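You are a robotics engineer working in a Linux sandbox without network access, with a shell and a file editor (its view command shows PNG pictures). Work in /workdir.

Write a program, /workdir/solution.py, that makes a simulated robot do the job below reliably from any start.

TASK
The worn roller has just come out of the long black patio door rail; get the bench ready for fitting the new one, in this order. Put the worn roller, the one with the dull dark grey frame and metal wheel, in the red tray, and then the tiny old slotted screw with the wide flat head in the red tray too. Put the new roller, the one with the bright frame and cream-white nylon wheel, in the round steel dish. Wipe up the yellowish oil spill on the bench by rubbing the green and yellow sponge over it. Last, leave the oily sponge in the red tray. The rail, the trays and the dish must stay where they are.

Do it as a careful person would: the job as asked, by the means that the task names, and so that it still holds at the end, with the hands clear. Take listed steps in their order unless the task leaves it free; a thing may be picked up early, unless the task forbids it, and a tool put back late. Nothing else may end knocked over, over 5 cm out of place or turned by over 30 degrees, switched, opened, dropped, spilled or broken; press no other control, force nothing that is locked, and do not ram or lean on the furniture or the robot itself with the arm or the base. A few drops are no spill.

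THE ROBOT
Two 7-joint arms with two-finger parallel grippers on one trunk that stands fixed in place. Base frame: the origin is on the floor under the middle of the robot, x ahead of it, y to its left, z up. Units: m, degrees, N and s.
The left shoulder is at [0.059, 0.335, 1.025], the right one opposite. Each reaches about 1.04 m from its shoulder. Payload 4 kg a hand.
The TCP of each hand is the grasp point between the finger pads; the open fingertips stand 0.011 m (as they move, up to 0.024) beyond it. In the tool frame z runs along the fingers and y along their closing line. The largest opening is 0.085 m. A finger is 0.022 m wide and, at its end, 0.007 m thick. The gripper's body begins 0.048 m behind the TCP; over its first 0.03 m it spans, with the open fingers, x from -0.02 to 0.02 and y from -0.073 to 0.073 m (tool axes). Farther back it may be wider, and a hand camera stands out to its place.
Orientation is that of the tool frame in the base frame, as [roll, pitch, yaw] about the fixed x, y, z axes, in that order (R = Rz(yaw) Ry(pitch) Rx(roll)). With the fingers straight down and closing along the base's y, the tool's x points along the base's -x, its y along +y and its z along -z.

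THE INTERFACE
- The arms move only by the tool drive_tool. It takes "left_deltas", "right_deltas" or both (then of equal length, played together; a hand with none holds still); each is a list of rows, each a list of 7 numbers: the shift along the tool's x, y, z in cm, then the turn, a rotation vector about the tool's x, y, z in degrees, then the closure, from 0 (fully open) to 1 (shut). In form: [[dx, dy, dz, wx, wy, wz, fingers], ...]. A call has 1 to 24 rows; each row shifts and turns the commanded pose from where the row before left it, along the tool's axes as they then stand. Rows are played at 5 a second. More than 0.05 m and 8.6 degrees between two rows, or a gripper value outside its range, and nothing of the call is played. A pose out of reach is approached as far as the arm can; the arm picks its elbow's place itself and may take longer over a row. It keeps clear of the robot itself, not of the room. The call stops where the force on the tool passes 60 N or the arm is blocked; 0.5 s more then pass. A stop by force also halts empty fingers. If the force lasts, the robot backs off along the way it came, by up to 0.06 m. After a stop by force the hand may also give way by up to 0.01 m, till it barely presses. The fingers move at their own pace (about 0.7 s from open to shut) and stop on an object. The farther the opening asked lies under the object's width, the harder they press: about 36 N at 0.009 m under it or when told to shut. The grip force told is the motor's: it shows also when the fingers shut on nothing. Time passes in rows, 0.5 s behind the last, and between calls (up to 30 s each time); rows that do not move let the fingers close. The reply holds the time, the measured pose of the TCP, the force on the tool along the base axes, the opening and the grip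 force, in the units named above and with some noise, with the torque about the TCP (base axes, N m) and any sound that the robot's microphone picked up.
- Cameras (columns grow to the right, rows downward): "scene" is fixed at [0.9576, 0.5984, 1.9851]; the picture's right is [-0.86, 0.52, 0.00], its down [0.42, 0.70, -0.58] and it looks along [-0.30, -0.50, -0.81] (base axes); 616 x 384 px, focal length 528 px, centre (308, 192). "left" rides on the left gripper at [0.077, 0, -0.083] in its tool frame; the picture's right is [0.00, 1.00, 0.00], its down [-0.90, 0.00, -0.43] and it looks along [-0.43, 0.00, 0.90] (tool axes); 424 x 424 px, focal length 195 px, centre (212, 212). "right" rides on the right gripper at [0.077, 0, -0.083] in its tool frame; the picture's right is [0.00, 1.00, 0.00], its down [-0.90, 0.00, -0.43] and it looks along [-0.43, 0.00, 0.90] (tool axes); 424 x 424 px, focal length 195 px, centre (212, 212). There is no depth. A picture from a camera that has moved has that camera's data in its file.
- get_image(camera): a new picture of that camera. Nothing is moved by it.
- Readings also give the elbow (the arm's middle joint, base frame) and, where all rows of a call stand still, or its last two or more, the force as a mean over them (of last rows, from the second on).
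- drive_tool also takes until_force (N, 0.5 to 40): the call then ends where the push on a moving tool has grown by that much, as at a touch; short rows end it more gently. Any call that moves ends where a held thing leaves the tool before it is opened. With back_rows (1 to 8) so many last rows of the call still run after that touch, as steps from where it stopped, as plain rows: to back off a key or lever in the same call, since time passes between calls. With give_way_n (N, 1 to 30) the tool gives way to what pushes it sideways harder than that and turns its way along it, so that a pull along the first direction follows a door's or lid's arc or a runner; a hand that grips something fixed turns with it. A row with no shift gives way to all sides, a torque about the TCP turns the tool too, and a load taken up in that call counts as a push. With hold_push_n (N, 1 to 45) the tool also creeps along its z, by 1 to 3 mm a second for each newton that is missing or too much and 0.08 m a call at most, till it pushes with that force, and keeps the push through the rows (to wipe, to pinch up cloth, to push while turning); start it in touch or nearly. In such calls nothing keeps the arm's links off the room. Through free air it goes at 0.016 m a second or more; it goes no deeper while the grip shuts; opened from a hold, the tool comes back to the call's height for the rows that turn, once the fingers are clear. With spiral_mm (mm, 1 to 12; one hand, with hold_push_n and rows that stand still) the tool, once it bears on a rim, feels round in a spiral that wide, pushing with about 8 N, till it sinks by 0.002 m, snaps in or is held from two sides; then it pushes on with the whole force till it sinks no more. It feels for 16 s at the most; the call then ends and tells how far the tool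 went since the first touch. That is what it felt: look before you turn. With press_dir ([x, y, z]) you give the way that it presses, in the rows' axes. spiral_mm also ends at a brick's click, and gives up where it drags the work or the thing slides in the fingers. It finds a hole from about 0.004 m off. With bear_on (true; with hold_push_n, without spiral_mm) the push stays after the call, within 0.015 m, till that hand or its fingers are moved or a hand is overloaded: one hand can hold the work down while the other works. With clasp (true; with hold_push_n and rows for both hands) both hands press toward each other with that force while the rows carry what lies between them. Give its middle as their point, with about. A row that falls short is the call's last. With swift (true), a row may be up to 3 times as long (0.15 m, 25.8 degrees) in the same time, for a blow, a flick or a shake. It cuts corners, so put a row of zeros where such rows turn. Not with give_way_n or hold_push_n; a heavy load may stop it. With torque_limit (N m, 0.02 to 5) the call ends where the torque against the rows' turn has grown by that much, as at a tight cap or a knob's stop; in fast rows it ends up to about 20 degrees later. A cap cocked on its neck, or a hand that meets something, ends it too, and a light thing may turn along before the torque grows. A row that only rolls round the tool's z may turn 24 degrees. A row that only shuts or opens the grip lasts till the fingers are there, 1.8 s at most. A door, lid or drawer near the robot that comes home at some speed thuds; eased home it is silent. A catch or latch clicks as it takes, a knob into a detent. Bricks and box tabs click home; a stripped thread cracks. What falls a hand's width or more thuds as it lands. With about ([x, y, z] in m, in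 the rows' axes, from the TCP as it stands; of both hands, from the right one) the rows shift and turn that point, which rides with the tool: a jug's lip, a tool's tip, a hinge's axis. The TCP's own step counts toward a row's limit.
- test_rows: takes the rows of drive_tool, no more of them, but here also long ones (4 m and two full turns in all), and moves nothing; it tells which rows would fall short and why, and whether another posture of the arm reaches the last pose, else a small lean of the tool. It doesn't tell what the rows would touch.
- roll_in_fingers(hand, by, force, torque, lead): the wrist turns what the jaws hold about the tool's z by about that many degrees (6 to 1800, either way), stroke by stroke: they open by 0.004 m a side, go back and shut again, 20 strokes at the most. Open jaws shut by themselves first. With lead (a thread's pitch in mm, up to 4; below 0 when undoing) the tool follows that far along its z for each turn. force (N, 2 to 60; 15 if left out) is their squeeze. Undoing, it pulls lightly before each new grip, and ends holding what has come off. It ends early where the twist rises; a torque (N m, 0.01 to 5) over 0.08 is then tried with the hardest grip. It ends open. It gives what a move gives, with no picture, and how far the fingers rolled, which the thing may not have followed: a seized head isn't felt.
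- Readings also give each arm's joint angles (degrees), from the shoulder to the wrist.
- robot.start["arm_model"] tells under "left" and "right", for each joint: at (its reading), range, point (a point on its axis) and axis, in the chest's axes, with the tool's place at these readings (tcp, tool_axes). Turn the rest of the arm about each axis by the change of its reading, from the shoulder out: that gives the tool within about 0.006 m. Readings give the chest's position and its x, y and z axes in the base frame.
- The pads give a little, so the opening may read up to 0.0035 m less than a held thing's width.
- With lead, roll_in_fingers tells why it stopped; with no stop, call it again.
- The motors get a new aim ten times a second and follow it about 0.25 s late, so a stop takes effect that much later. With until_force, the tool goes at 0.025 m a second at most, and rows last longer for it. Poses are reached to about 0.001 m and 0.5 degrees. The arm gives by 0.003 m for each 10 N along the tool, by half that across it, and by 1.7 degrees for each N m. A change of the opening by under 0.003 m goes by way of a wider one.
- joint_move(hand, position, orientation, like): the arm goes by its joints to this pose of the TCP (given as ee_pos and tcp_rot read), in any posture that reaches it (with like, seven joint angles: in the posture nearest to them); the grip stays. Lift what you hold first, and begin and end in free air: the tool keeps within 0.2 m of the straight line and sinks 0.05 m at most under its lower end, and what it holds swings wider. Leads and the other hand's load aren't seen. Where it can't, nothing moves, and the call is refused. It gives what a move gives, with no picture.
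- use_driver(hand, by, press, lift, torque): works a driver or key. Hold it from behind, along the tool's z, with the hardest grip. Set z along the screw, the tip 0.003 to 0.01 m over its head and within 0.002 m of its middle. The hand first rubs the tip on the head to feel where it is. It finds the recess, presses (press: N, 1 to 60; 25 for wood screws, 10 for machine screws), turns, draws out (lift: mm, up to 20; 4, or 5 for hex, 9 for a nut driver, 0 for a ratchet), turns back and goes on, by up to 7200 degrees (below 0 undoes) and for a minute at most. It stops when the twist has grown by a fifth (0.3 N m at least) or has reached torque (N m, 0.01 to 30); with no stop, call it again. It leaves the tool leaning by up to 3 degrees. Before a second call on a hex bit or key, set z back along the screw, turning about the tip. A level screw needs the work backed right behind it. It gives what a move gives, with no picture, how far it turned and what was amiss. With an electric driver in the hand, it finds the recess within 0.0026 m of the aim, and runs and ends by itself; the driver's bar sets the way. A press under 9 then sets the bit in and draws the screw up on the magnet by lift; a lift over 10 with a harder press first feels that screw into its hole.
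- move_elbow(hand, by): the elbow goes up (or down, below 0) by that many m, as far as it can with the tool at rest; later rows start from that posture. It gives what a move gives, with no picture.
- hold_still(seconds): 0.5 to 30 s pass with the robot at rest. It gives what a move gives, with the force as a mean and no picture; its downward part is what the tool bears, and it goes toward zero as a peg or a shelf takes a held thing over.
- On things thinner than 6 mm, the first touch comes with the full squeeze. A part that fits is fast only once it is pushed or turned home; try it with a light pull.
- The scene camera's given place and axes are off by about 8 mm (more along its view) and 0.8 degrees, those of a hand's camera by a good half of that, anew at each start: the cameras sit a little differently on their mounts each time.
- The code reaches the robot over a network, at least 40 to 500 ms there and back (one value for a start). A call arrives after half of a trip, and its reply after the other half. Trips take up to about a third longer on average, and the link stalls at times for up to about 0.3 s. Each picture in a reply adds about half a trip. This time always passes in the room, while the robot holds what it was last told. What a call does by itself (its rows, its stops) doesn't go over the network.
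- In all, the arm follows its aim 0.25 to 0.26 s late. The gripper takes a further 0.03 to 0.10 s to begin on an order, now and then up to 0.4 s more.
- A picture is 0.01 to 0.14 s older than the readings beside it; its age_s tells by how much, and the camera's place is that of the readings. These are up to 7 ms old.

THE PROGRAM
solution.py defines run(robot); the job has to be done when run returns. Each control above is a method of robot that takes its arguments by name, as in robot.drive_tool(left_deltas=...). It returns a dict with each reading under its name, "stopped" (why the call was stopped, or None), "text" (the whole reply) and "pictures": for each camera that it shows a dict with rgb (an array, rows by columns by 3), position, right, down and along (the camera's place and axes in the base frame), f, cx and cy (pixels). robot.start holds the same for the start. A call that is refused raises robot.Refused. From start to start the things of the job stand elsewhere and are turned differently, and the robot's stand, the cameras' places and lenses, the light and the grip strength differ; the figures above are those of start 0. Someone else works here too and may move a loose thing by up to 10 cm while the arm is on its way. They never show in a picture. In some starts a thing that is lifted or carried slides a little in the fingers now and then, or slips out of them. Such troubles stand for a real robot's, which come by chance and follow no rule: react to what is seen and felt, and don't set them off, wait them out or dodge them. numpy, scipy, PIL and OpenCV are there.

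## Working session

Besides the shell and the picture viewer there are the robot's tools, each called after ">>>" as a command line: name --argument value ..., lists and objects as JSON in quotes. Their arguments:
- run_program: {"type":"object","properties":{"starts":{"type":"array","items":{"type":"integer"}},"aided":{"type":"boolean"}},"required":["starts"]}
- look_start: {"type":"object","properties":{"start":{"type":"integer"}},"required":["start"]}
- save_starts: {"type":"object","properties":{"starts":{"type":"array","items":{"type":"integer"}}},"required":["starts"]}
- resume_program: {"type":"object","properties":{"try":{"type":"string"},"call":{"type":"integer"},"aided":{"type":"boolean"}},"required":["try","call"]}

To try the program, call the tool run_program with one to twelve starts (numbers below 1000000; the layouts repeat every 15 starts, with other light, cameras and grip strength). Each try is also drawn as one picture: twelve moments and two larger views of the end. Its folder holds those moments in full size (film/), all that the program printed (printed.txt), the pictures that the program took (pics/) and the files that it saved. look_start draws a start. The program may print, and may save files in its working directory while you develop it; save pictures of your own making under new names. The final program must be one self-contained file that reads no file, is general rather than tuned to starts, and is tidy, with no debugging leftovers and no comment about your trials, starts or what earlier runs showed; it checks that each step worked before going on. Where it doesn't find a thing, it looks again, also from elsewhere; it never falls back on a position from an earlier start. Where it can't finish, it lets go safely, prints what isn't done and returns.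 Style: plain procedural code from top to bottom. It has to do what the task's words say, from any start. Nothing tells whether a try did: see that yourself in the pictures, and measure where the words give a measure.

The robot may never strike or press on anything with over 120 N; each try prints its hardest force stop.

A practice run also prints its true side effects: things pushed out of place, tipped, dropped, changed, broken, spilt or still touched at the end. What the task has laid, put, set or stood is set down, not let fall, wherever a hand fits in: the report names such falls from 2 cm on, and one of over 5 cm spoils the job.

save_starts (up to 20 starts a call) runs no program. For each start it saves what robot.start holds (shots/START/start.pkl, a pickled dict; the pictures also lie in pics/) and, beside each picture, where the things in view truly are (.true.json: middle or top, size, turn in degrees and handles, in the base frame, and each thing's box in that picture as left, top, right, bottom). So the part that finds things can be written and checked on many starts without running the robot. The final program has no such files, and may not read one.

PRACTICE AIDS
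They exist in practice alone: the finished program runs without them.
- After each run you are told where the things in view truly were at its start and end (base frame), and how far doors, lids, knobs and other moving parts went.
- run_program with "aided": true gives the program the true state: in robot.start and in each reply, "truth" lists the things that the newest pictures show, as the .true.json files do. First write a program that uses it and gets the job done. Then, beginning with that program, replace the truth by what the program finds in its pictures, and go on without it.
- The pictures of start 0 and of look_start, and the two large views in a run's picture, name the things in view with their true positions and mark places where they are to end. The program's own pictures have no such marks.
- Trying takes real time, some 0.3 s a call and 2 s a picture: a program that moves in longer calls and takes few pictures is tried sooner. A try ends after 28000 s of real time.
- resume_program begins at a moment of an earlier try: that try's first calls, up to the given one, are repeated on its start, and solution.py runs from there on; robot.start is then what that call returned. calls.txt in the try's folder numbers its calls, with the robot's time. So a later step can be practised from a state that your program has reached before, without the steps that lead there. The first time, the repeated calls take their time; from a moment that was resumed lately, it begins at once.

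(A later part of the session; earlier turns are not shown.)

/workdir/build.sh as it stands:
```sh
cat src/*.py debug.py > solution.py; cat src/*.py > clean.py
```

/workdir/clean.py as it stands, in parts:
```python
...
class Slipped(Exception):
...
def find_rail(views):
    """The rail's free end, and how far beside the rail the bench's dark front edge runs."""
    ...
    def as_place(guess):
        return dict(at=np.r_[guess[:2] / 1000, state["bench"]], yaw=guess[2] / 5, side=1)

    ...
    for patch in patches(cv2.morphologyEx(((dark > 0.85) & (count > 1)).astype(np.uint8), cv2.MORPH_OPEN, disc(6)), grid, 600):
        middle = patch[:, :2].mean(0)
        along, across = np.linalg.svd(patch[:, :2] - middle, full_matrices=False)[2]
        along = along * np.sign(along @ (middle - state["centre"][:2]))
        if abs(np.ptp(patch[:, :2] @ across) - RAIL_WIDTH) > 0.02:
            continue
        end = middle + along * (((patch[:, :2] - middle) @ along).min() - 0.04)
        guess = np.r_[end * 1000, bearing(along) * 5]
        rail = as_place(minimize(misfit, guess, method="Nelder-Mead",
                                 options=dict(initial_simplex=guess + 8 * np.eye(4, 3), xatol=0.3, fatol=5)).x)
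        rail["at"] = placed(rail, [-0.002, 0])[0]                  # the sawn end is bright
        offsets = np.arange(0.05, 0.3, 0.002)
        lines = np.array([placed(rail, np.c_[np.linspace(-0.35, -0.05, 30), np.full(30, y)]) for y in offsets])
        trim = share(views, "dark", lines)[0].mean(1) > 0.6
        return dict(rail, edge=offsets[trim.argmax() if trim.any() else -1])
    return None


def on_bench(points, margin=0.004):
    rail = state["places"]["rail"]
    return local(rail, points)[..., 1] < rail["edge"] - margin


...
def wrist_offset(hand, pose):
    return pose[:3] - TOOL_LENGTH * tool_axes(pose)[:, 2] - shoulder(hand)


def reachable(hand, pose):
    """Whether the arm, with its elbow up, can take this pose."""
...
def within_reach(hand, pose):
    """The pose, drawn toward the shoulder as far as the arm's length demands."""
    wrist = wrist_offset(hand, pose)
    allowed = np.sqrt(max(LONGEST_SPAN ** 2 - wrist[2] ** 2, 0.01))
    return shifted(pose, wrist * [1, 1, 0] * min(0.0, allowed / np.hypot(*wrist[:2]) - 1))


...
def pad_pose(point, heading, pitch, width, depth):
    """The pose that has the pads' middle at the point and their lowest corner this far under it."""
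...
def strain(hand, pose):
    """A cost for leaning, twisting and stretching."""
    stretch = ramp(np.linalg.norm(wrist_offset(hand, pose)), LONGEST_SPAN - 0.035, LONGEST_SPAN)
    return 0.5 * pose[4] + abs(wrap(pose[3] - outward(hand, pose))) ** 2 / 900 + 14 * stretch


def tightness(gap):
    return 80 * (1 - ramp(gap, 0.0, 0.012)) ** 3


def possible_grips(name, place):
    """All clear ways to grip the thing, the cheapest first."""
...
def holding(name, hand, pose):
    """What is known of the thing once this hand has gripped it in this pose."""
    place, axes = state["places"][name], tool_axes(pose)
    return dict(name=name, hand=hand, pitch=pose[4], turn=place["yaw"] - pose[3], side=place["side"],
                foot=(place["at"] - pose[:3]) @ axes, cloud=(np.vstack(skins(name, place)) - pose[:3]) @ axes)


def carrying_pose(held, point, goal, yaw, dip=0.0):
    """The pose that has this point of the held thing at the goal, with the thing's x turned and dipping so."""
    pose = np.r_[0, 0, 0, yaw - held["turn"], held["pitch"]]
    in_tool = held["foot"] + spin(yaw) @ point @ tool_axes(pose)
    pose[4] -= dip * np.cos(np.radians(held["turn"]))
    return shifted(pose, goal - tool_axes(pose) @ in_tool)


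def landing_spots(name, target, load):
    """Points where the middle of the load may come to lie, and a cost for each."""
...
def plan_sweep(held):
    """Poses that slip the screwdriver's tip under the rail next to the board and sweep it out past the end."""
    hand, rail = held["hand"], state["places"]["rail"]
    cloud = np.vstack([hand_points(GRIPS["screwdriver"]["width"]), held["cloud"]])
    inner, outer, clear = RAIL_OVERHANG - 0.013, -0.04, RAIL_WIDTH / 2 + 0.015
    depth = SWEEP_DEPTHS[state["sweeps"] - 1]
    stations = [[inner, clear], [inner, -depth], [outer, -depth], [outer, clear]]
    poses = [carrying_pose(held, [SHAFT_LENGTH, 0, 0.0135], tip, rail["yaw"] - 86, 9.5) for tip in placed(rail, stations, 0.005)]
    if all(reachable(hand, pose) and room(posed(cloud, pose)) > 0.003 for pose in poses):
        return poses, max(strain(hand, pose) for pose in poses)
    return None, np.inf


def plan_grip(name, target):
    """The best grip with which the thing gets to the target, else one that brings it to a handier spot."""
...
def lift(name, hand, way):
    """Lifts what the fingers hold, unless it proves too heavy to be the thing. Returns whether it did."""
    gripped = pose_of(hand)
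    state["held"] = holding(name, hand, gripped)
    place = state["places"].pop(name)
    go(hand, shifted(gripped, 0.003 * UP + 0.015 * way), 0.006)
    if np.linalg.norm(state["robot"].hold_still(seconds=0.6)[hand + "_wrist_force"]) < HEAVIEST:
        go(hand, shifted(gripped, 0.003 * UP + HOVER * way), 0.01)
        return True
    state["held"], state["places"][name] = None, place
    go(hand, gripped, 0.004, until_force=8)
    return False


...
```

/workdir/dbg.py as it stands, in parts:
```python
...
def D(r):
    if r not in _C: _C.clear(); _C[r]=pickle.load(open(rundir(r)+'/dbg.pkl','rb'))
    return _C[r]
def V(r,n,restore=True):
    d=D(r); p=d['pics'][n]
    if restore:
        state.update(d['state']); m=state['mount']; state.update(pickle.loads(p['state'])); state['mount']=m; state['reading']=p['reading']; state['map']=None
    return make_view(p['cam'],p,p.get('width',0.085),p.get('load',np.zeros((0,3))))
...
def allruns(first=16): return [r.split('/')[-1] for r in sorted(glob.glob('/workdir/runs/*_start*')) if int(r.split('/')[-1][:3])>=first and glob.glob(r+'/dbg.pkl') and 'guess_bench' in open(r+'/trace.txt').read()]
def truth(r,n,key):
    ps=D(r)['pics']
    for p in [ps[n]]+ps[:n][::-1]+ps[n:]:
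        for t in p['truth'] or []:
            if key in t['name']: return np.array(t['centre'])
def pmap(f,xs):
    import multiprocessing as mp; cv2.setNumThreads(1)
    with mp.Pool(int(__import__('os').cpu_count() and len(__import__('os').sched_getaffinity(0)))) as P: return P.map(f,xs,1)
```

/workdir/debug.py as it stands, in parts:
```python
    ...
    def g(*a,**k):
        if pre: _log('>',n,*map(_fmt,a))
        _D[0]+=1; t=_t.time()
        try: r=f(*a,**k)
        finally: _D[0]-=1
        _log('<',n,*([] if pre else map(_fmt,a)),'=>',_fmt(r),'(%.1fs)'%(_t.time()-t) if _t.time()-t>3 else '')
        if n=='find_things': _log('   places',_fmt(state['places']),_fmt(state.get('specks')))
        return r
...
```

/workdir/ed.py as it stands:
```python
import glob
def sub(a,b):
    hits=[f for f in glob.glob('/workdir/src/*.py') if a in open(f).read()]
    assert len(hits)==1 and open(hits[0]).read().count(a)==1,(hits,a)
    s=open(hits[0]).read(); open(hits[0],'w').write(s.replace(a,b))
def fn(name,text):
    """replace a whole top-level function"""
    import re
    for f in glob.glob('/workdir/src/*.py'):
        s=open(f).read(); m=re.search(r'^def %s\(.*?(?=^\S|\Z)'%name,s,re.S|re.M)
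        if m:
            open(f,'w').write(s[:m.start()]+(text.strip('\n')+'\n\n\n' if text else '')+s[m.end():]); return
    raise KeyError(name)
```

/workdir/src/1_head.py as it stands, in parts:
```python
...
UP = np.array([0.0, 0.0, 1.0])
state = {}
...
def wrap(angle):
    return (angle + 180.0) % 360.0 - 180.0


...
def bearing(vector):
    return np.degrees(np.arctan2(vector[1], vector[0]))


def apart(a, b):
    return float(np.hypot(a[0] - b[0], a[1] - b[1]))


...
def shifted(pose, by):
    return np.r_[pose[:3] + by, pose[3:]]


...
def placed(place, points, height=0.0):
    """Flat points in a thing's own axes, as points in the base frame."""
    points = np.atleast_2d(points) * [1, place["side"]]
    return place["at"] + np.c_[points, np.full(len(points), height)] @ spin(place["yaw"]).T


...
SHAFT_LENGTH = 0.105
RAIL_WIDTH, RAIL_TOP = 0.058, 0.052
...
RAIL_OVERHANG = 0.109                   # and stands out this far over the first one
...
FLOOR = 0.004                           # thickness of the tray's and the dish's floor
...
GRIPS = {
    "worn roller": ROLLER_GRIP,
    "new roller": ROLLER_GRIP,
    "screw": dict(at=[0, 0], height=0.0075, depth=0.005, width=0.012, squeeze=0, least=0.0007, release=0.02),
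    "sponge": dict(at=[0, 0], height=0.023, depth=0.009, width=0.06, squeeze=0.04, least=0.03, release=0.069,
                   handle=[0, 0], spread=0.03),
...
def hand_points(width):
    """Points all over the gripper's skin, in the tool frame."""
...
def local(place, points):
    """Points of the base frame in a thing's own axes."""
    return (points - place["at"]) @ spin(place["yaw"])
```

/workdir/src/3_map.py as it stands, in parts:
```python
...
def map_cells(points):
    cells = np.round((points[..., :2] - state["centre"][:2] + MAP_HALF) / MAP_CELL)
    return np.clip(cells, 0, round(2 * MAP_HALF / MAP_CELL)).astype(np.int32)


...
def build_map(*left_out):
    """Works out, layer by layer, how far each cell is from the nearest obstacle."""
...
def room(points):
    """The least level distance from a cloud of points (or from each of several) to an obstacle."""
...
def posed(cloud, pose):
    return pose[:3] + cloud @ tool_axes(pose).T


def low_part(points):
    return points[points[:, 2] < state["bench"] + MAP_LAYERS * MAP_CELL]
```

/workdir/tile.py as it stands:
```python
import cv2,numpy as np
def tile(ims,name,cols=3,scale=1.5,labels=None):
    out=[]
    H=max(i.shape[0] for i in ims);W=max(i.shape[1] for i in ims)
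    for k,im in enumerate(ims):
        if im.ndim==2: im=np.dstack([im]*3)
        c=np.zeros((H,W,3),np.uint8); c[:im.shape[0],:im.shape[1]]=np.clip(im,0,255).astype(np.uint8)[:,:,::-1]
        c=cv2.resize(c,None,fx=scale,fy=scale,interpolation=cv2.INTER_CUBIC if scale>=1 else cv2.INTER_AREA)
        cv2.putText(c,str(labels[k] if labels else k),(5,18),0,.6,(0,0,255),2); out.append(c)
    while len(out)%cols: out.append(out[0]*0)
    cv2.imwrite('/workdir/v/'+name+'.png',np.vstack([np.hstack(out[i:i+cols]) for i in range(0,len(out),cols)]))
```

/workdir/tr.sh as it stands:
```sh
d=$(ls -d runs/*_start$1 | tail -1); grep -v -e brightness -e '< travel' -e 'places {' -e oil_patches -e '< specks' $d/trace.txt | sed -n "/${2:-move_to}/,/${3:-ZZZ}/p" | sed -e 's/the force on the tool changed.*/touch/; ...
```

```bash
cd /workdir; sh tr.sh 133 identify | grep -v '^ *#.*t [0-9]' | head -24; cat > t12.py <<'E'
from dbg import *
for r in ('027_start133','026_start126','022_start13'):
    d=D(r); n=[p['n'] for p in d['pics'] if pickle.loads(p['state'])['sweeps']][0]
    V(r,n); rail=state['places']['rail']; print(r,n,rail)
    for lip in (0,0.006):
        clean.LIP=lip; g=plan_grip('screwdriver','rail'); print(lip,g['goal'],g['hand'],g['pose'])
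        if g['goal']=='rail':
            held=holding('screwdriver',g['hand'],g['pose']); poses=plan_sweep(held)[0]
            cloud=np.vstack([hand_points(0.028),held['cloud']])
            for p in poses:
                P=posed(cloud,p); o=P[~on_bench(P,0.003)]; print('   min z over lip',round(o[:,2].min()-state['bench'],4),end='')
            print()
E
python t12.py
```

```text
> identify_screw []
< identify_screw => None 
#56 pic v15 right
#58 pic v16 right
#60 pic v17 right
#62 pic v18 right
#64 pic v19 right
#67 pic v20 left
#69 pic v21 left
#71 pic v22 left
#73 pic v23 left
#75 pic v24 left
> identify_screw []
< identify_screw => None 
> sweep_under_rail
 > pick_up screwdriver rail
 < plan_grip screwdriver rail => {hand=right pose=[ 0.7964 -0.2516 0.8883 352.9181 12. ] opening=0.056 way=[-0.2063 0.0256 0.9781] cost=18.09 goal=bench} (3.1s)
 #78 pic v25 right
 < spot blue tray [v25] [0.8355 0.0037 0.8597] 0.008 => {at=[ 0.8365 -0.0068 0.8597] score=0.3471 yaw=180} 
 < spot blue tray [v25] [0.8355 0.0037 0.8597] 0.12 => {at=[ 0.8365 -0.0068 0.8597] score=0.3473 yaw=-0.004714} 
 < spot new roller [v25] [ 0.7656 -0.105 0.8597] 0.008 => {at=[ 0.7663 -0.1063 0.8597] score=0.2908 yaw=103.2} 
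 < spot new roller [v25] [ 0.7656 -0.105 0.8597] 0.12 => {at=[ 0.7663 -0.1063 0.8597] score=0.2908 yaw=103.2} 
 < spot screwdriver [v25] [ 0.7499 -0.2459 0.8597] 0.015 => {at=[ 0.75 -0.2463 0.8597] score=0.7151 yaw=173} 
 < plan_grip screwdriver rail => {hand=right pose=[ 0.7965 -0.252 0.8883 353.0471 12. ] opening=0.056 way=[-0.2064 0.0252 0.9781] cost=10.07 goal=bench} 
027_start133 25 {'at': array([0.4838, 0.0522, 0.8597]), 'yaw': np.float64(90.98363316344258), 'side': 1, 'edge': np.float64(0.08800000000000004)}
0 bench right [  0.7964  -0.2516   0.8883 352.9181  12.    ]
0.006 bench right [  0.7964  -0.2516   0.8883 352.9181  12.    ]
026_start126 47 {'at': array([0.4792, 0.1002, 0.8597]), 'yaw': np.float64(89.91488574687655), 'side': 1, 'edge': np.float64(0.08000000000000003)}
0 rail right [  0.7957  -0.2001   0.8887 352.9752  16.    ]
   min z over lip 0.0074   min z over lip 0.009   min z over lip 0.009   min z over lip 0.0074
0.006 rail right [  0.7957  -0.2001   0.8887 352.9752  16.    ]
   min z over lip 0.0074   min z over lip 0.009   min z over lip 0.009   min z over lip 0.0074
022_start13 17 {'at': array([0.4789, 0.0477, 0.8598]), 'yaw': np.float64(90.06457808047101), 'side': 1, 'edge': np.float64(0.08000000000000003)}
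0 rail right [  0.7959  -0.2514   0.8884 353.3844  12.    ]
   min z over lip 0.0074   min z over lip 0.009   min z over lip 0.009   min z over lip 0.0074
0.006 rail right [  0.7959  -0.2514   0.8884 353.3844  12.    ]
   min z over lip 0.0074   min z over lip 0.009   min z over lip 0.009   min z over lip 0.0074
```

```bash
cd /workdir; cat > t12.py <<'E'
from dbg import *
o=[]
for r in allruns():
    d=D(r); ra=d['state']['places']['rail']; t=truth(r,5,'patio door rail'); yaw=135 if ra['yaw']>120 else 90
    tr=dict(at=t,yaw=yaw); o.append('%s %s %.1f e%.0f'%(r[9:],(local(tr,ra['at'])[:2]*1000+[420,0]).round(),ra['yaw']-yaw,ra['edge']*1000))
print(' | '.join(o))
r='027_start133'; V(r,25); rail=state['places']['rail']; build_map('screwdriver')
for g in possible_grips('screwdriver',state['places']['screwdriver']):
    held=holding('screwdriver',g['hand'],g['pose']); hand=g['hand']
    inner, outer, clear = RAIL_OVERHANG - 0.013, -0.04, RAIL_WIDTH / 2 + 0.015; depth=0.018
    stations = [[inner, clear], [inner, -depth], [outer, -depth], [outer, clear]]
    poses = [carrying_pose(held, [SHAFT_LENGTH, 0, 0.0135], tip, rail["yaw"] - 86, 9.5) for tip in placed(rail, stations, 0.005)]
    if g['pose'][4]%8==4: print(hand,g['pose'][3:].round(),poses[0][3:].round(),[(int(reachable(hand,p)),round(float(wrap(p[3]-bearing(wrist_offset(hand,p))))),round(np.linalg.norm(wrist_offset(hand,p))*1000),round(float(room(posed(hand_points(.028),p)))*1000),round(float(room(posed(held['cloud'],p)))*1000)) for p in poses])
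E
python t12.py
```

```text
13 [-3. -0.] -0.1 e80 | 14 [-1. -0.] -0.2 e80 | 1 [ 0. -2.] -0.1 e80 | 13 [-4.  1.] -0.2 e78 | 2 [-1. -2.] -0.1 e80 | 3 [-1.  1.] -0.2 e80 | 4 [-0. -0.] -0.0 e80 | 5 [1. 1.] -0.4 e78 | 10 [-2. -1.] -0.1 e80 | 11 [-0.  0.] -0.3 e82 | 12 [ 0. -0.] -0.1 e80 | 13 [-2.  0.] 0.1 e80 | 6 [-1. -1.] 0.1 e82 | 7 [ 0. -1.] -0.0 e80 | 8 [0. 1.] -0.1 e80 | 9 [-3.  0.] -0.3 e78 | 120 [-1. -1.] -0.2 e80 | 121 [0. 1.] -0.3 e80 | 122 [ 1. -2.] -0.1 e82 | 123 [0. 1.] -0.3 e78 | 124 [-1.  1.] 0.1 e80 | 125 [-1.  0.] -0.1 e78 | 126 [ 0. -0.] -0.1 e80 | 127 [-3.  0.] 0.0 e80 | 121 [ 3. -2.] 0.4 e84 | 127 [-3.  1.] -0.3 e78 | 128 [1. 0.] -0.3 e78 | 129 [-1.  1.] -0.4 e78 | 130 [-0.  0.] 0.1 e80 | 131 [-0. -0.] -0.1 e80 | 132 [-1.  1.] 0.1 e80 | 133 [ 2. -5.] 1.0 e88 | 134 [-1. -1.] -0.2 e80
right [353.  12.] [185.  22.] [(1, 131, 614, 90, 2), (1, 135, 652, 28, 0), (1, 145, 561, 58, 54), (1, 140, 517, 107, 20)]
right [353.  20.] [185.  30.] [(1, 134, 636, 84, 2), (1, 138, 677, 22, 0), (1, 147, 589, 56, 54), (1, 143, 542, 104, 20)]
right [353.  28.] [185.  38.] [(1, 136, 658, 78, 2), (1, 140, 700, 16, 0), (1, 149, 615, 52, 54), (1, 146, 567, 99, 20)]
right [353.  36.] [185.  46.] [(1, 138, 677, 68, 2), (0, 142, 721, 6, 0), (1, 151, 638, 42, 54), (1, 147, 588, 89, 20)]
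right [353.  44.] [185.  54.] [(0, 140, 694, 8, 2), (0, 143, 739, 0, 0), (0, 152, 659, 22, 54), (1, 149, 607, 60, 20)]
right [353.  52.] [185.  62.] [(0, 141, 709, 4, 2), (0, 144, 756, 0, 0), (0, 153, 677, 7, 54), (0, 150, 624, 41, 20)]
right [353.  60.] [185.  70.] [(0, 142, 723, 0, 2), (0, 145, 770, 0, 0), (0, 154, 692, 2, 54), (0, 151, 639, 0, 20)]
left [353.  60.] [185.  70.] [(1, -157, 555, 0, 2), (0, -159, 613, 0, 0), (0, -147, 667, 2, 54), (0, -145, 613, 0, 20)]
```

```bash
cd /workdir; python - <<'E'
from ed import *
sub('''        rail = as_place(minimize(misfit, guess, method="Nelder-Mead",
                                 options=dict(initial_simplex=guess + 8 * np.eye(4, 3), xatol=0.3, fatol=5)).x)
''','''        for stride in (8, -6, 4):
            guess = minimize(misfit, guess, method="Nelder-Mead",
                             options=dict(initial_simplex=guess + stride * np.eye(4, 3), xatol=0.3, fatol=5)).x
        rail = as_place(guess)
''')
sub('''    cloud = np.vstack([hand_points(GRIPS["screwdriver"]["width"]), held["cloud"]])
    inner''','''    fingers = hand_points(GRIPS["screwdriver"]["width"])
    inner''')
sub('''    if all(reachable(hand, pose) and room(posed(cloud, pose)) > 0.003 for pose in poses):
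''','''    gaps = [room(posed(fingers, pose)) for pose in poses] + [room(posed(held["cloud"], pose) + 0.003 * UP) for pose in poses[2:]]
    if all(reachable(hand, pose) for pose in poses) and min(gaps) > 0.003:
''')
sub('hold_still(seconds=0.6)','hold_still(seconds=1.0)')
E
sh build.sh; cat > t12.py <<'E'
from dbg import *
def f(r):
    vs=[V(r,n) for n in range(1,11)]; V(r,11); state['bench']=0.8597; t0=time.time()
    ra=find_rail(vs); t=truth(r,5,'patio door rail'); yaw=135 if ra['yaw']>120 else 90
    tr=dict(at=t,yaw=yaw); return '%s %s %.1f e%.0f %.0fs'%(r[9:],(local(tr,ra['at'])[:2]*1000+[420,0]).round(),ra['yaw']-yaw,ra['edge']*1000,time.time()-t0)
print(' | '.join(pmap(f,allruns())))
E
export OMP_NUM_THREADS=1 OPENBLAS_NUM_THREADS=1; python t12.py;  sh tr.sh 130 rub | grep -e plan_grip -e deliver | cut -c1-150 | head -8
```

```text
13 [-3. -0.] 0.0 e80 0s | 14 [-2.  1.] -0.4 e78 1s | 1 [-1. -2.] -0.1 e80 0s | 13 [-2.  0.] 0.1 e80 0s | 2 [-0. -1.] -0.3 e80 0s | 3 [-1. -0.] -0.0 e80 0s | 4 [-1. -0.] 0.1 e80 0s | 5 [-0. -1.] 0.2 e82 0s | 10 [-1. -1.] -0.2 e80 0s | 11 [-1.  0.] -0.3 e80 1s | 12 [-0.  0.] 0.0 e80 0s | 13 [-3. -0.] -0.0 e80 1s | 6 [ 1. -0.] -0.1 e80 0s | 7 [ 0. -1.] -0.0 e80 0s | 8 [-0.  1.] -0.2 e80 0s | 9 [-2. -1.] -0.2 e80 1s | 120 [-1. -1.] -0.2 e80 1s | 121 [1. 1.] -0.3 e80 0s | 122 [-0. -1.] -0.1 e80 0s | 123 [ 0. -0.] -0.2 e80 0s | 124 [-1.  0.] -0.0 e80 0s | 125 [-4.  0.] -0.1 e80 1s | 126 [-0. -1.] 0.0 e80 1s | 127 [-2.  1.] 0.1 e80 0s | 121 [1. 1.] -0.3 e78 1s | 127 [-2.  1.] -0.2 e80 0s | 128 [ 0. -0.] -0.3 e78 0s | 129 [-1.  0.] -0.4 e78 0s | 130 [-0. -1.] 0.5 e82 0s | 131 [-0.  1.] -0.5 e78 0s | 132 [-1.  1.] -0.1 e80 0s | 133 [-0. -1.] 0.3 e82 0s | 134 [-0.  0.] -0.2 e80 0s
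 > deliver red tray
 < deliver => None (91.8s)
 < plan_grip sponge red tray => {hand=right pose=[ 0.6323 -0.0956 0.8927 15.9819 0. ] opening=0.085 way=[-0. -0. 1.] cost=0.1172 goal=bench} (3.6s)
 < plan_grip sponge red tray => {hand=right pose=[ 0.6325 -0.0956 0.8927 16.0838 0. ] opening=0.085 way=[-0. -0. 1.] cost=0.05691 goal=bench} (3.3s)
 < plan_grip sponge red tray => {hand=right pose=[ 0.633 -0.0954 0.8927 16.0444 0. ] opening=0.085 way=[-0. -0. 1.] cost=0.06614 goal=bench} (3.4s)
 > deliver bench
 < deliver => None (38.4s)
 < plan_grip sponge red tray => {hand=right pose=[ 0.6296 -0.0969 0.8927 14.7532 0. ] opening=0.085 way=[-0. -0. 1.] cost=0.07634 goal=bench} (3.4s)
```

```bash
cd /workdir; cat > t12.py <<'E'
from dbg import *
r='027_start130'; d=D(r)
ns=[p['n'] for p in d['pics'] if (pickle.loads(p['state']).get('held') or {}).get('name')=='sponge']; print(ns)
V(r,ns[1]); build_map(); tray=state['places']['red tray']; print(tray,state['places']['worn roller'],state['places']['screw'],[ (s.min(0),s.max(0)) for s in state['scrap']])
print(state['held']['hand'],state['held']['pitch'])
c=map_cells(tray['at']); ims=[]
for L in (4,8,9,10,15): ims.append(cv2.resize(np.dstack([np.clip(state['map'][L][c[1]-45:c[1]+45,c[0]-45:c[0]+45]*20000,0,255).astype(np.uint8)]*3),(270,270),interpolation=0))
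tile(ims,'o1',5,1,list('abcde'))
for pitch in range(8,50,8):
  pl=dict(at=np.r_[tray['at'][:2],state['bench']+FLOOR],yaw=0,side=1); state['places']['sponge']=pl
  g=GRIPS['sponge']; pose=pad_pose(placed(pl,g['at'],g['height'])[0],0,pitch,g['width'],g['depth']); held=holding('sponge','left',pose)
  print(pitch,reachable('left',shifted(pose,[0,0.025,0.035])),[(y,*[round(float(room(posed(cl,shifted(pose,[0,y/1000,dz]))))*1000) for cl,dz in ((hand_points(.069),0),(hand_points(.057),0),(held['cloud'],.002))]) for y in range(18,30,2)])
E
python t12.py
```

```text
[27, 28]
{'at': array([0.7793, 0.1698, 0.8596]), 'side': 1, 'score': np.float64(0.5711291856113762), 'yaw': np.float64(90.01046615279927)} {'at': array([0.7664, 0.1469, 0.8636]), 'side': 1, 'score': np.float64(0.5349768556195402), 'yaw': np.float64(-1.7755656174058458)} {'at': array([0.8127, 0.1513, 0.8636]), 'side': 1, 'score': np.float64(0.6591057072014452), 'yaw': np.float64(140.71155293874165)} [(array([-0.052, -0.052]), array([-0.047, -0.03 ]))]
right 48.202124747986694
8 True [(18, 8, 0, 0), (20, 6, 0, 0), (22, 4, 0, 0), (24, 2, 0, 0), (26, 0, 0, 2), (28, 0, 0, 4)]
16 True [(18, 8, 0, 0), (20, 6, 0, 0), (22, 4, 0, 0), (24, 2, 0, 0), (26, 0, 0, 2), (28, 0, 0, 4)]
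24 True [(18, 8, 0, 0), (20, 6, 0, 0), (22, 4, 0, 0), (24, 2, 0, 0), (26, 0, 0, 2), (28, 0, 0, 4)]
32 True [(18, 8, 0, 0), (20, 6, 0, 0), (22, 4, 0, 0), (24, 2, 0, 0), (26, 0, 0, 2), (28, 0, 0, 4)]
40 True [(18, 8, 0, 0), (20, 6, 0, 0), (22, 4, 0, 0), (24, 2, 0, 0), (26, 0, 0, 2), (28, 0, 0, 4)]
48 True [(18, 6, 0, 0), (20, 4, 0, 0), (22, 2, 0, 0), (24, 0, 0, 0), (26, 0, 0, 2), (28, 0, 0, 4)]
```

View /workdir/v/o1.png

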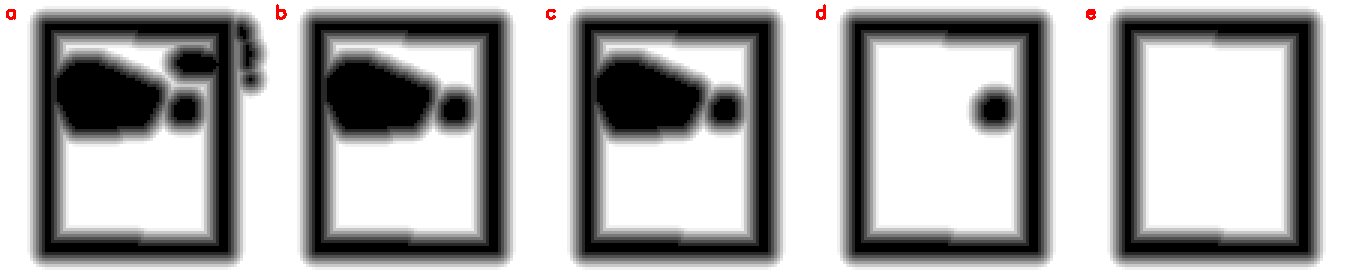

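```bash
cd /workdir; python - <<'E'
from ed import *
fn('plan_landing','''
def room_round(cloud, origins):
    """The cloud's distance from the nearest obstacle at each of these origins, which are on one level."""
    return room(low_part(cloud + origins[0]) - origins[0] + origins[:, None])


def plan_landing(held, target):
    """The cheapest clear pose in which the held thing rests level in the target, and its cost."""
    hand, grip = held["hand"], GRIPS[held["name"]]
    if target == "home":
        pose = carrying_pose(held, np.zeros(3), state["home"]["at"], state["home"]["yaw"])
        return (pose, strain(hand, pose)) if apart(pose, within_reach(hand, pose)) < 0.01 else (None, np.inf)
    best, best_cost = None, np.inf
    for heading in state["places"]["red tray"]["yaw"] + np.arange(0, 360, 15):
        turned = np.r_[0, 0, 0, heading, held["pitch"]]
        load = posed(held["cloud"], turned)
        spots, costs = landing_spots(held["name"], target, load)
        origins = spots - np.r_[(load.min(0) + load.max(0))[:2] / 2, load[:, 2].min()]
        origins, costs = origins[np.argsort(costs)[:500]], np.sort(costs)[:500]
        if not any(reachable(hand, shifted(turned, origin)) for origin in origins[::20]):
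            continue
        opened, shut, squeezing = (posed(hand_points(width), turned)
                                   for width in (grip["release"], grip["width"], grip["width"] - 0.005))
        gaps = room_round(np.vstack([opened, load + 0.002 * UP]), origins) - (0.012 if target == "bench" else 0)
        least_gaps = room_round(np.vstack([shut, squeezing, load + 0.014 * UP]) + 0.004 * UP, origins)
        if (held["name"], target) == ("sponge", "red tray"):        # it is soft, and may lie over the roller's edge
            costs = np.where(least_gaps > 0.001, costs + (tightness(gaps) + tightness(least_gaps)) / 2, np.inf)
        else:
            costs = np.where(np.minimum(gaps, least_gaps) > 0.001, costs + tightness(gaps), np.inf)
        for k in np.argsort(costs)[:60]:
            pose = shifted(turned, origins[k])
            if costs[k] < best_cost and reachable(hand, pose) and reachable(hand, shifted(pose, 0.035 * UP)):
                cost = costs[k] + strain(hand, shifted(pose, 0.035 * UP))
                if cost < best_cost:
                    best, best_cost = pose, cost
    return best, best_cost
''')
E
sh build.sh; cat > t7.py <<'E'
from dbg import *
def f(r):
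    d=D(r)
    ns=[p['n'] for p in d['pics'] if (pickle.loads(p['state']).get('held') or {}).get('name')=='sponge']
    if not ns: return ''
    V(r,ns[-1]); build_map()
    pose,c=plan_landing(state['held'],'red tray')
    if pose is None: return r+' None'
    tray=state['places']['red tray']
    g=room(low_part(posed(hand_points(0.069),pose))); g2=room(posed(state['held']['cloud'],pose)+0.002*UP)
    return '%s %s h%.0f p%.0f g%.0f/%.0f'%(r[9:],(local(tray,posed(state['held']['foot'],pose))[:2]*1000).round(),wrap(pose[3]-tray['yaw']),pose[4],g*1000,g2*1000)
print(' | '.join(pmap(f,allruns())))
E
export OMP_NUM_THREADS=1 OPENBLAS_NUM_THREADS=1; python t7.py; sh tr.sh 127 | grep -B14 -A6 'close_on => False' | grep -v -e 'spot dish' -e 'spot red' -e 'spot worn' -e 'spot new'
```

```text
 | 14 [24. -0.] h-90 p12 g4/2 | 1 [24. -4.] h-90 p0 g4/4 |  | 2 [20. -0.] h-90 p53 g4/0 | 3 [24. -0.] h-90 p44 g2/2 | 4 [26.  0.] h-75 p32 g6/6 | 5 [26.  0.] h-90 p24 g4/4 | 10 [26.  0.] h-75 p48 g4/4 | 11 [22. -0.] h-90 p32 g6/4 | 12 [26. -0.] h-90 p40 g4/4 | 13 [22. -0.] h-90 p20 g6/4 | 6 [22. -0.] h-90 p24 g4/4 | 7 [22.  0.] h-90 p41 g6/6 | 8 [22. -0.] h-90 p32 g6/4 | 9 [22.  0.] h-90 p44 g4/6 | 120 [24.  0.] h-90 p40 g4/4 |  | 122 [24.  0.] h-90 p53 g2/2 | 123 [22. -0.] h-90 p44 g4/4 | 124 [24. -0.] h-75 p32 g6/3 | 125 [26.  0.] h-90 p24 g4/4 | 126 [22.  0.] h-90 p28 g4/4 |  | 121 [22.  0.] h-90 p4 g4/0 | 127 [24.  0.] h-90 p40 g4/4 | 128 [24. -0.] h-90 p44 g2/2 | 129 [24. -0.] h-90 p40 g2/2 | 130 [26.  0.] h-75 p48 g2/0 | 131 [24.  0.] h-90 p44 g2/2 | 132 [24. -0.] h-90 p40 g4/6 |  | 134 [24. -0.] h-90 p16 g4/4
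 #65 right 18 uf=6 t 169.9 [0.4934, -0.1446, 1.0104] F [-0.5, 0.2, 0.5] w 0.0394 g 0.1 
 #66 right 24 uf=6 t 170.8 [0.4934, -0.1446, 1.0103] F [-0.7, -0.3, 0.6] w 0.0394 g 0.2 
 #67 right 18 uf=6 t 171.6 [0.4934, -0.1446, 1.0103] F [0.2, 0.2, 0.2] w 0.0394 g 0.1 
 #68 right 24 uf=4 t 172.5 [0.4934, -0.1446, 1.0103] F [0.2, 1.1, 0.6] w 0.0394 g 0.1 
 #69 right 24 uf=4 t 173.3 [0.4934, -0.1446, 1.0104] F [0.3, 0.5, -0.1] w 0.0394 g 0.0 
 #70 right 8 uf=4 t 174.2 [0.4934, -0.1446, 1.0104] F [0.3, 0.6, 0.0] w 0.0394 g 0.0 
 #71 right 24 uf=3 t 179.6 [0.4934, -0.1446, 1.0103] F [0.3, 0.1, -0.6] w 0.0394 g 0.0 
 #72 right 24 uf=3 t 185.1 [0.4935, -0.1446, 1.0103] F [-0.3, 0.3, 0.6] w 0.0394 g 0.1 
 #73 right 24 uf=3 t 190.5 [0.4934, -0.1446, 1.0103] F [-0.8, 0.1, -0.2] w 0.0394 g 0.0 
 #74 right 24 uf=3 t 196.0 [0.4935, -0.1446, 1.0104] F [-0.1, -0.3, 0.3] w 0.0394 g 0.0 
 #75 right 18 uf=3 t 200.2 [0.4935, -0.1446, 1.0104] F [-0.7, 0.0, -0.4] w 0.0394 g 0.1 
 #76 right 6 t 202.9 [0.4935, -0.1446, 1.0103] F [-0.2, 0.8, 0.0] w 0.0 g 20.5 
 #77 right 3 t 204.5 [0.4935, -0.1446, 1.0103] F [-0.1, 0.2, 0.3] w 0.0402 g 0.1 
 #78 right 13 t 205.4 [0.4935, -0.1447, 1.0103] F [-0.3, 0.6, -0.6] w 0.0402 g 0.0 
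 < close_on => False (60.5s)
 < plan_grip screw red tray => {hand=right pose=[ 0.5475 0.034 0.8889 119.6938 30. ] opening=0.04 way=[ 0.2477 -0.4343 0.866 ] cost=54.29 goal=red tray} 
 #79 left 15 t 209.8 [0.3588, 0.4552, 1.1654] F [0.7, 0.5, -0.1] w 0.085 g 0.1 
 #80 right 8 t 212.1 [0.5683, -0.0026, 0.9917] F [0.4, -0.2, 0.3] w 0.0855 g 0.0 
 #81 pic v19 right
```

```bash
cd /workdir; sed -n '/move_to screw/,/#66/p' runs/027_start127/trace.txt | grep -v -e 'spot dish' -e 'spot red' -e 'spot worn' -e 'spot new' | sed 's/  */ /g' | cut -c1-230; grep -c 'travel.*False' runs/02[67]*/trace.txt | grep -v ':0'; sed -n 58,62p runs/027_start127/calls.txt | cut -c1-400
```

```text
> move_to screw red tray
 > pick_up screw red tray
 < plan_grip screw red tray => {hand=left pose=[ 0.5465 0.0348 0.889 119.6938 20. ] opening=0.04 way=[ 0.1694 -0.2971 0.9397] cost=64.43 goal=red tray} 
 #55 drive left 16 t 153.6 [0.5455, 0.0219, 0.9998] F [0.3, -0.1, -0.6] w 0.085 g 0.2 
 < travel left [ 0.5609 0.0095 0.9988 119.6938 20. ] => True (4.9s)
 #56 pic v17 left
 < specks [v17] [0.5446 0.0383 0.8597] 0.015 0.8697 => [[0.03015,[0.5436 0.0343 0.8697]]] 
 < specks [v17] [0.5436 0.0343 0.8697] 0.01 0.8637 => [[0.029,[0.5456 0.0343 0.8637]]] 
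 < spot screw [v17] [0.5446 0.0383 0.8597] 0.015 => {at=[0.5456 0.0343 0.8597] yaw=0 side=1 score=0} 
 < plan_grip screw red tray => {hand=left pose=[ 0.5455 0.0303 0.889 89.6938 20. ] opening=0.04 way=[-0.0018 -0.342 0.9397] cost=51.68 goal=red tray} 
 #57 drive left 6 t 157.2 [0.5457, 0.0132, 0.9356] F [0.5, -0.7, 0.2] w 0.085 g 0.0 
 < travel left [ 0.5454 0.0132 0.936 89.6938 20. ] => True (4.2s)
 #58 pic v18 left
 < specks [v18] [0.5456 0.0343 0.8597] 0.015 0.8697 => [[0.06871,[0.5436 0.0393 0.8697]]] 
 < spot screw [v18] [0.5456 0.0343 0.8597] 0.015 => {at=[0.5448 0.0389 0.8597] side=1 score=0.3153 yaw=63.01} 
 < plan_grip screw red tray => {hand=right pose=[ 0.5475 0.034 0.8889 119.6938 30. ] opening=0.04 way=[ 0.2477 -0.4343 0.866 ] cost=54.29 goal=red tray} 
 > close_on screw {hand=right pose=[ 0.5475 0.034 0.8889 119.6938 30. ] opening=0.04 way=[ 0.2477 -0.4343 0.866 ] cost=54.29 goal=red tray}
 #59 drive right 3 t 160.1 [0.3589, -0.4557, 1.1615] F [0.3, 0.3, -0.4] w 0.0394 g 0.0 
 #60 drive right 24 t 165.6 [0.4862, -0.1601, 1.0169] F [-0.1, 0.2, -0.1] w 0.0394 g 0.1 
 #61 drive right 14 t 166.6 [0.4935, -0.1444, 1.0102] F [-0.2, -0.2, -1.1] w 0.0394 g 0.1 
 #62 drive right 24 until_force=5 t 167.4 [0.4934, -0.1446, 1.0104] F [-0.7, 0.1, 0.1] w 0.0394 g 0.0 
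 #63 drive right 18 until_force=5 t 168.3 [0.4934, -0.1446, 1.0104] F [0.3, 0.0, -0.3] w 0.0394 g 0.0 
 #64 drive right 24 until_force=6 t 169.1 [0.4934, -0.1446, 1.0103] F [-0.9, 0.5, -0.4] w 0.0394 g 0.0 
 #65 drive right 18 until_force=6 t 169.9 [0.4934, -0.1446, 1.0104] F [-0.5, 0.2, 0.5] w 0.0394 g 0.1 
 #66 drive right 24 until_force=6 t 170.8 [0.4934, -0.1446, 1.0103] F [-0.7, -0.3, 0.6] w 0.0394 g 0.2 
58 157.3 s get_image
59 160.1 s drive_tool
60 165.6 s drive_tool
61 166.6 s drive_tool
62 167.4 s drive_tool
```

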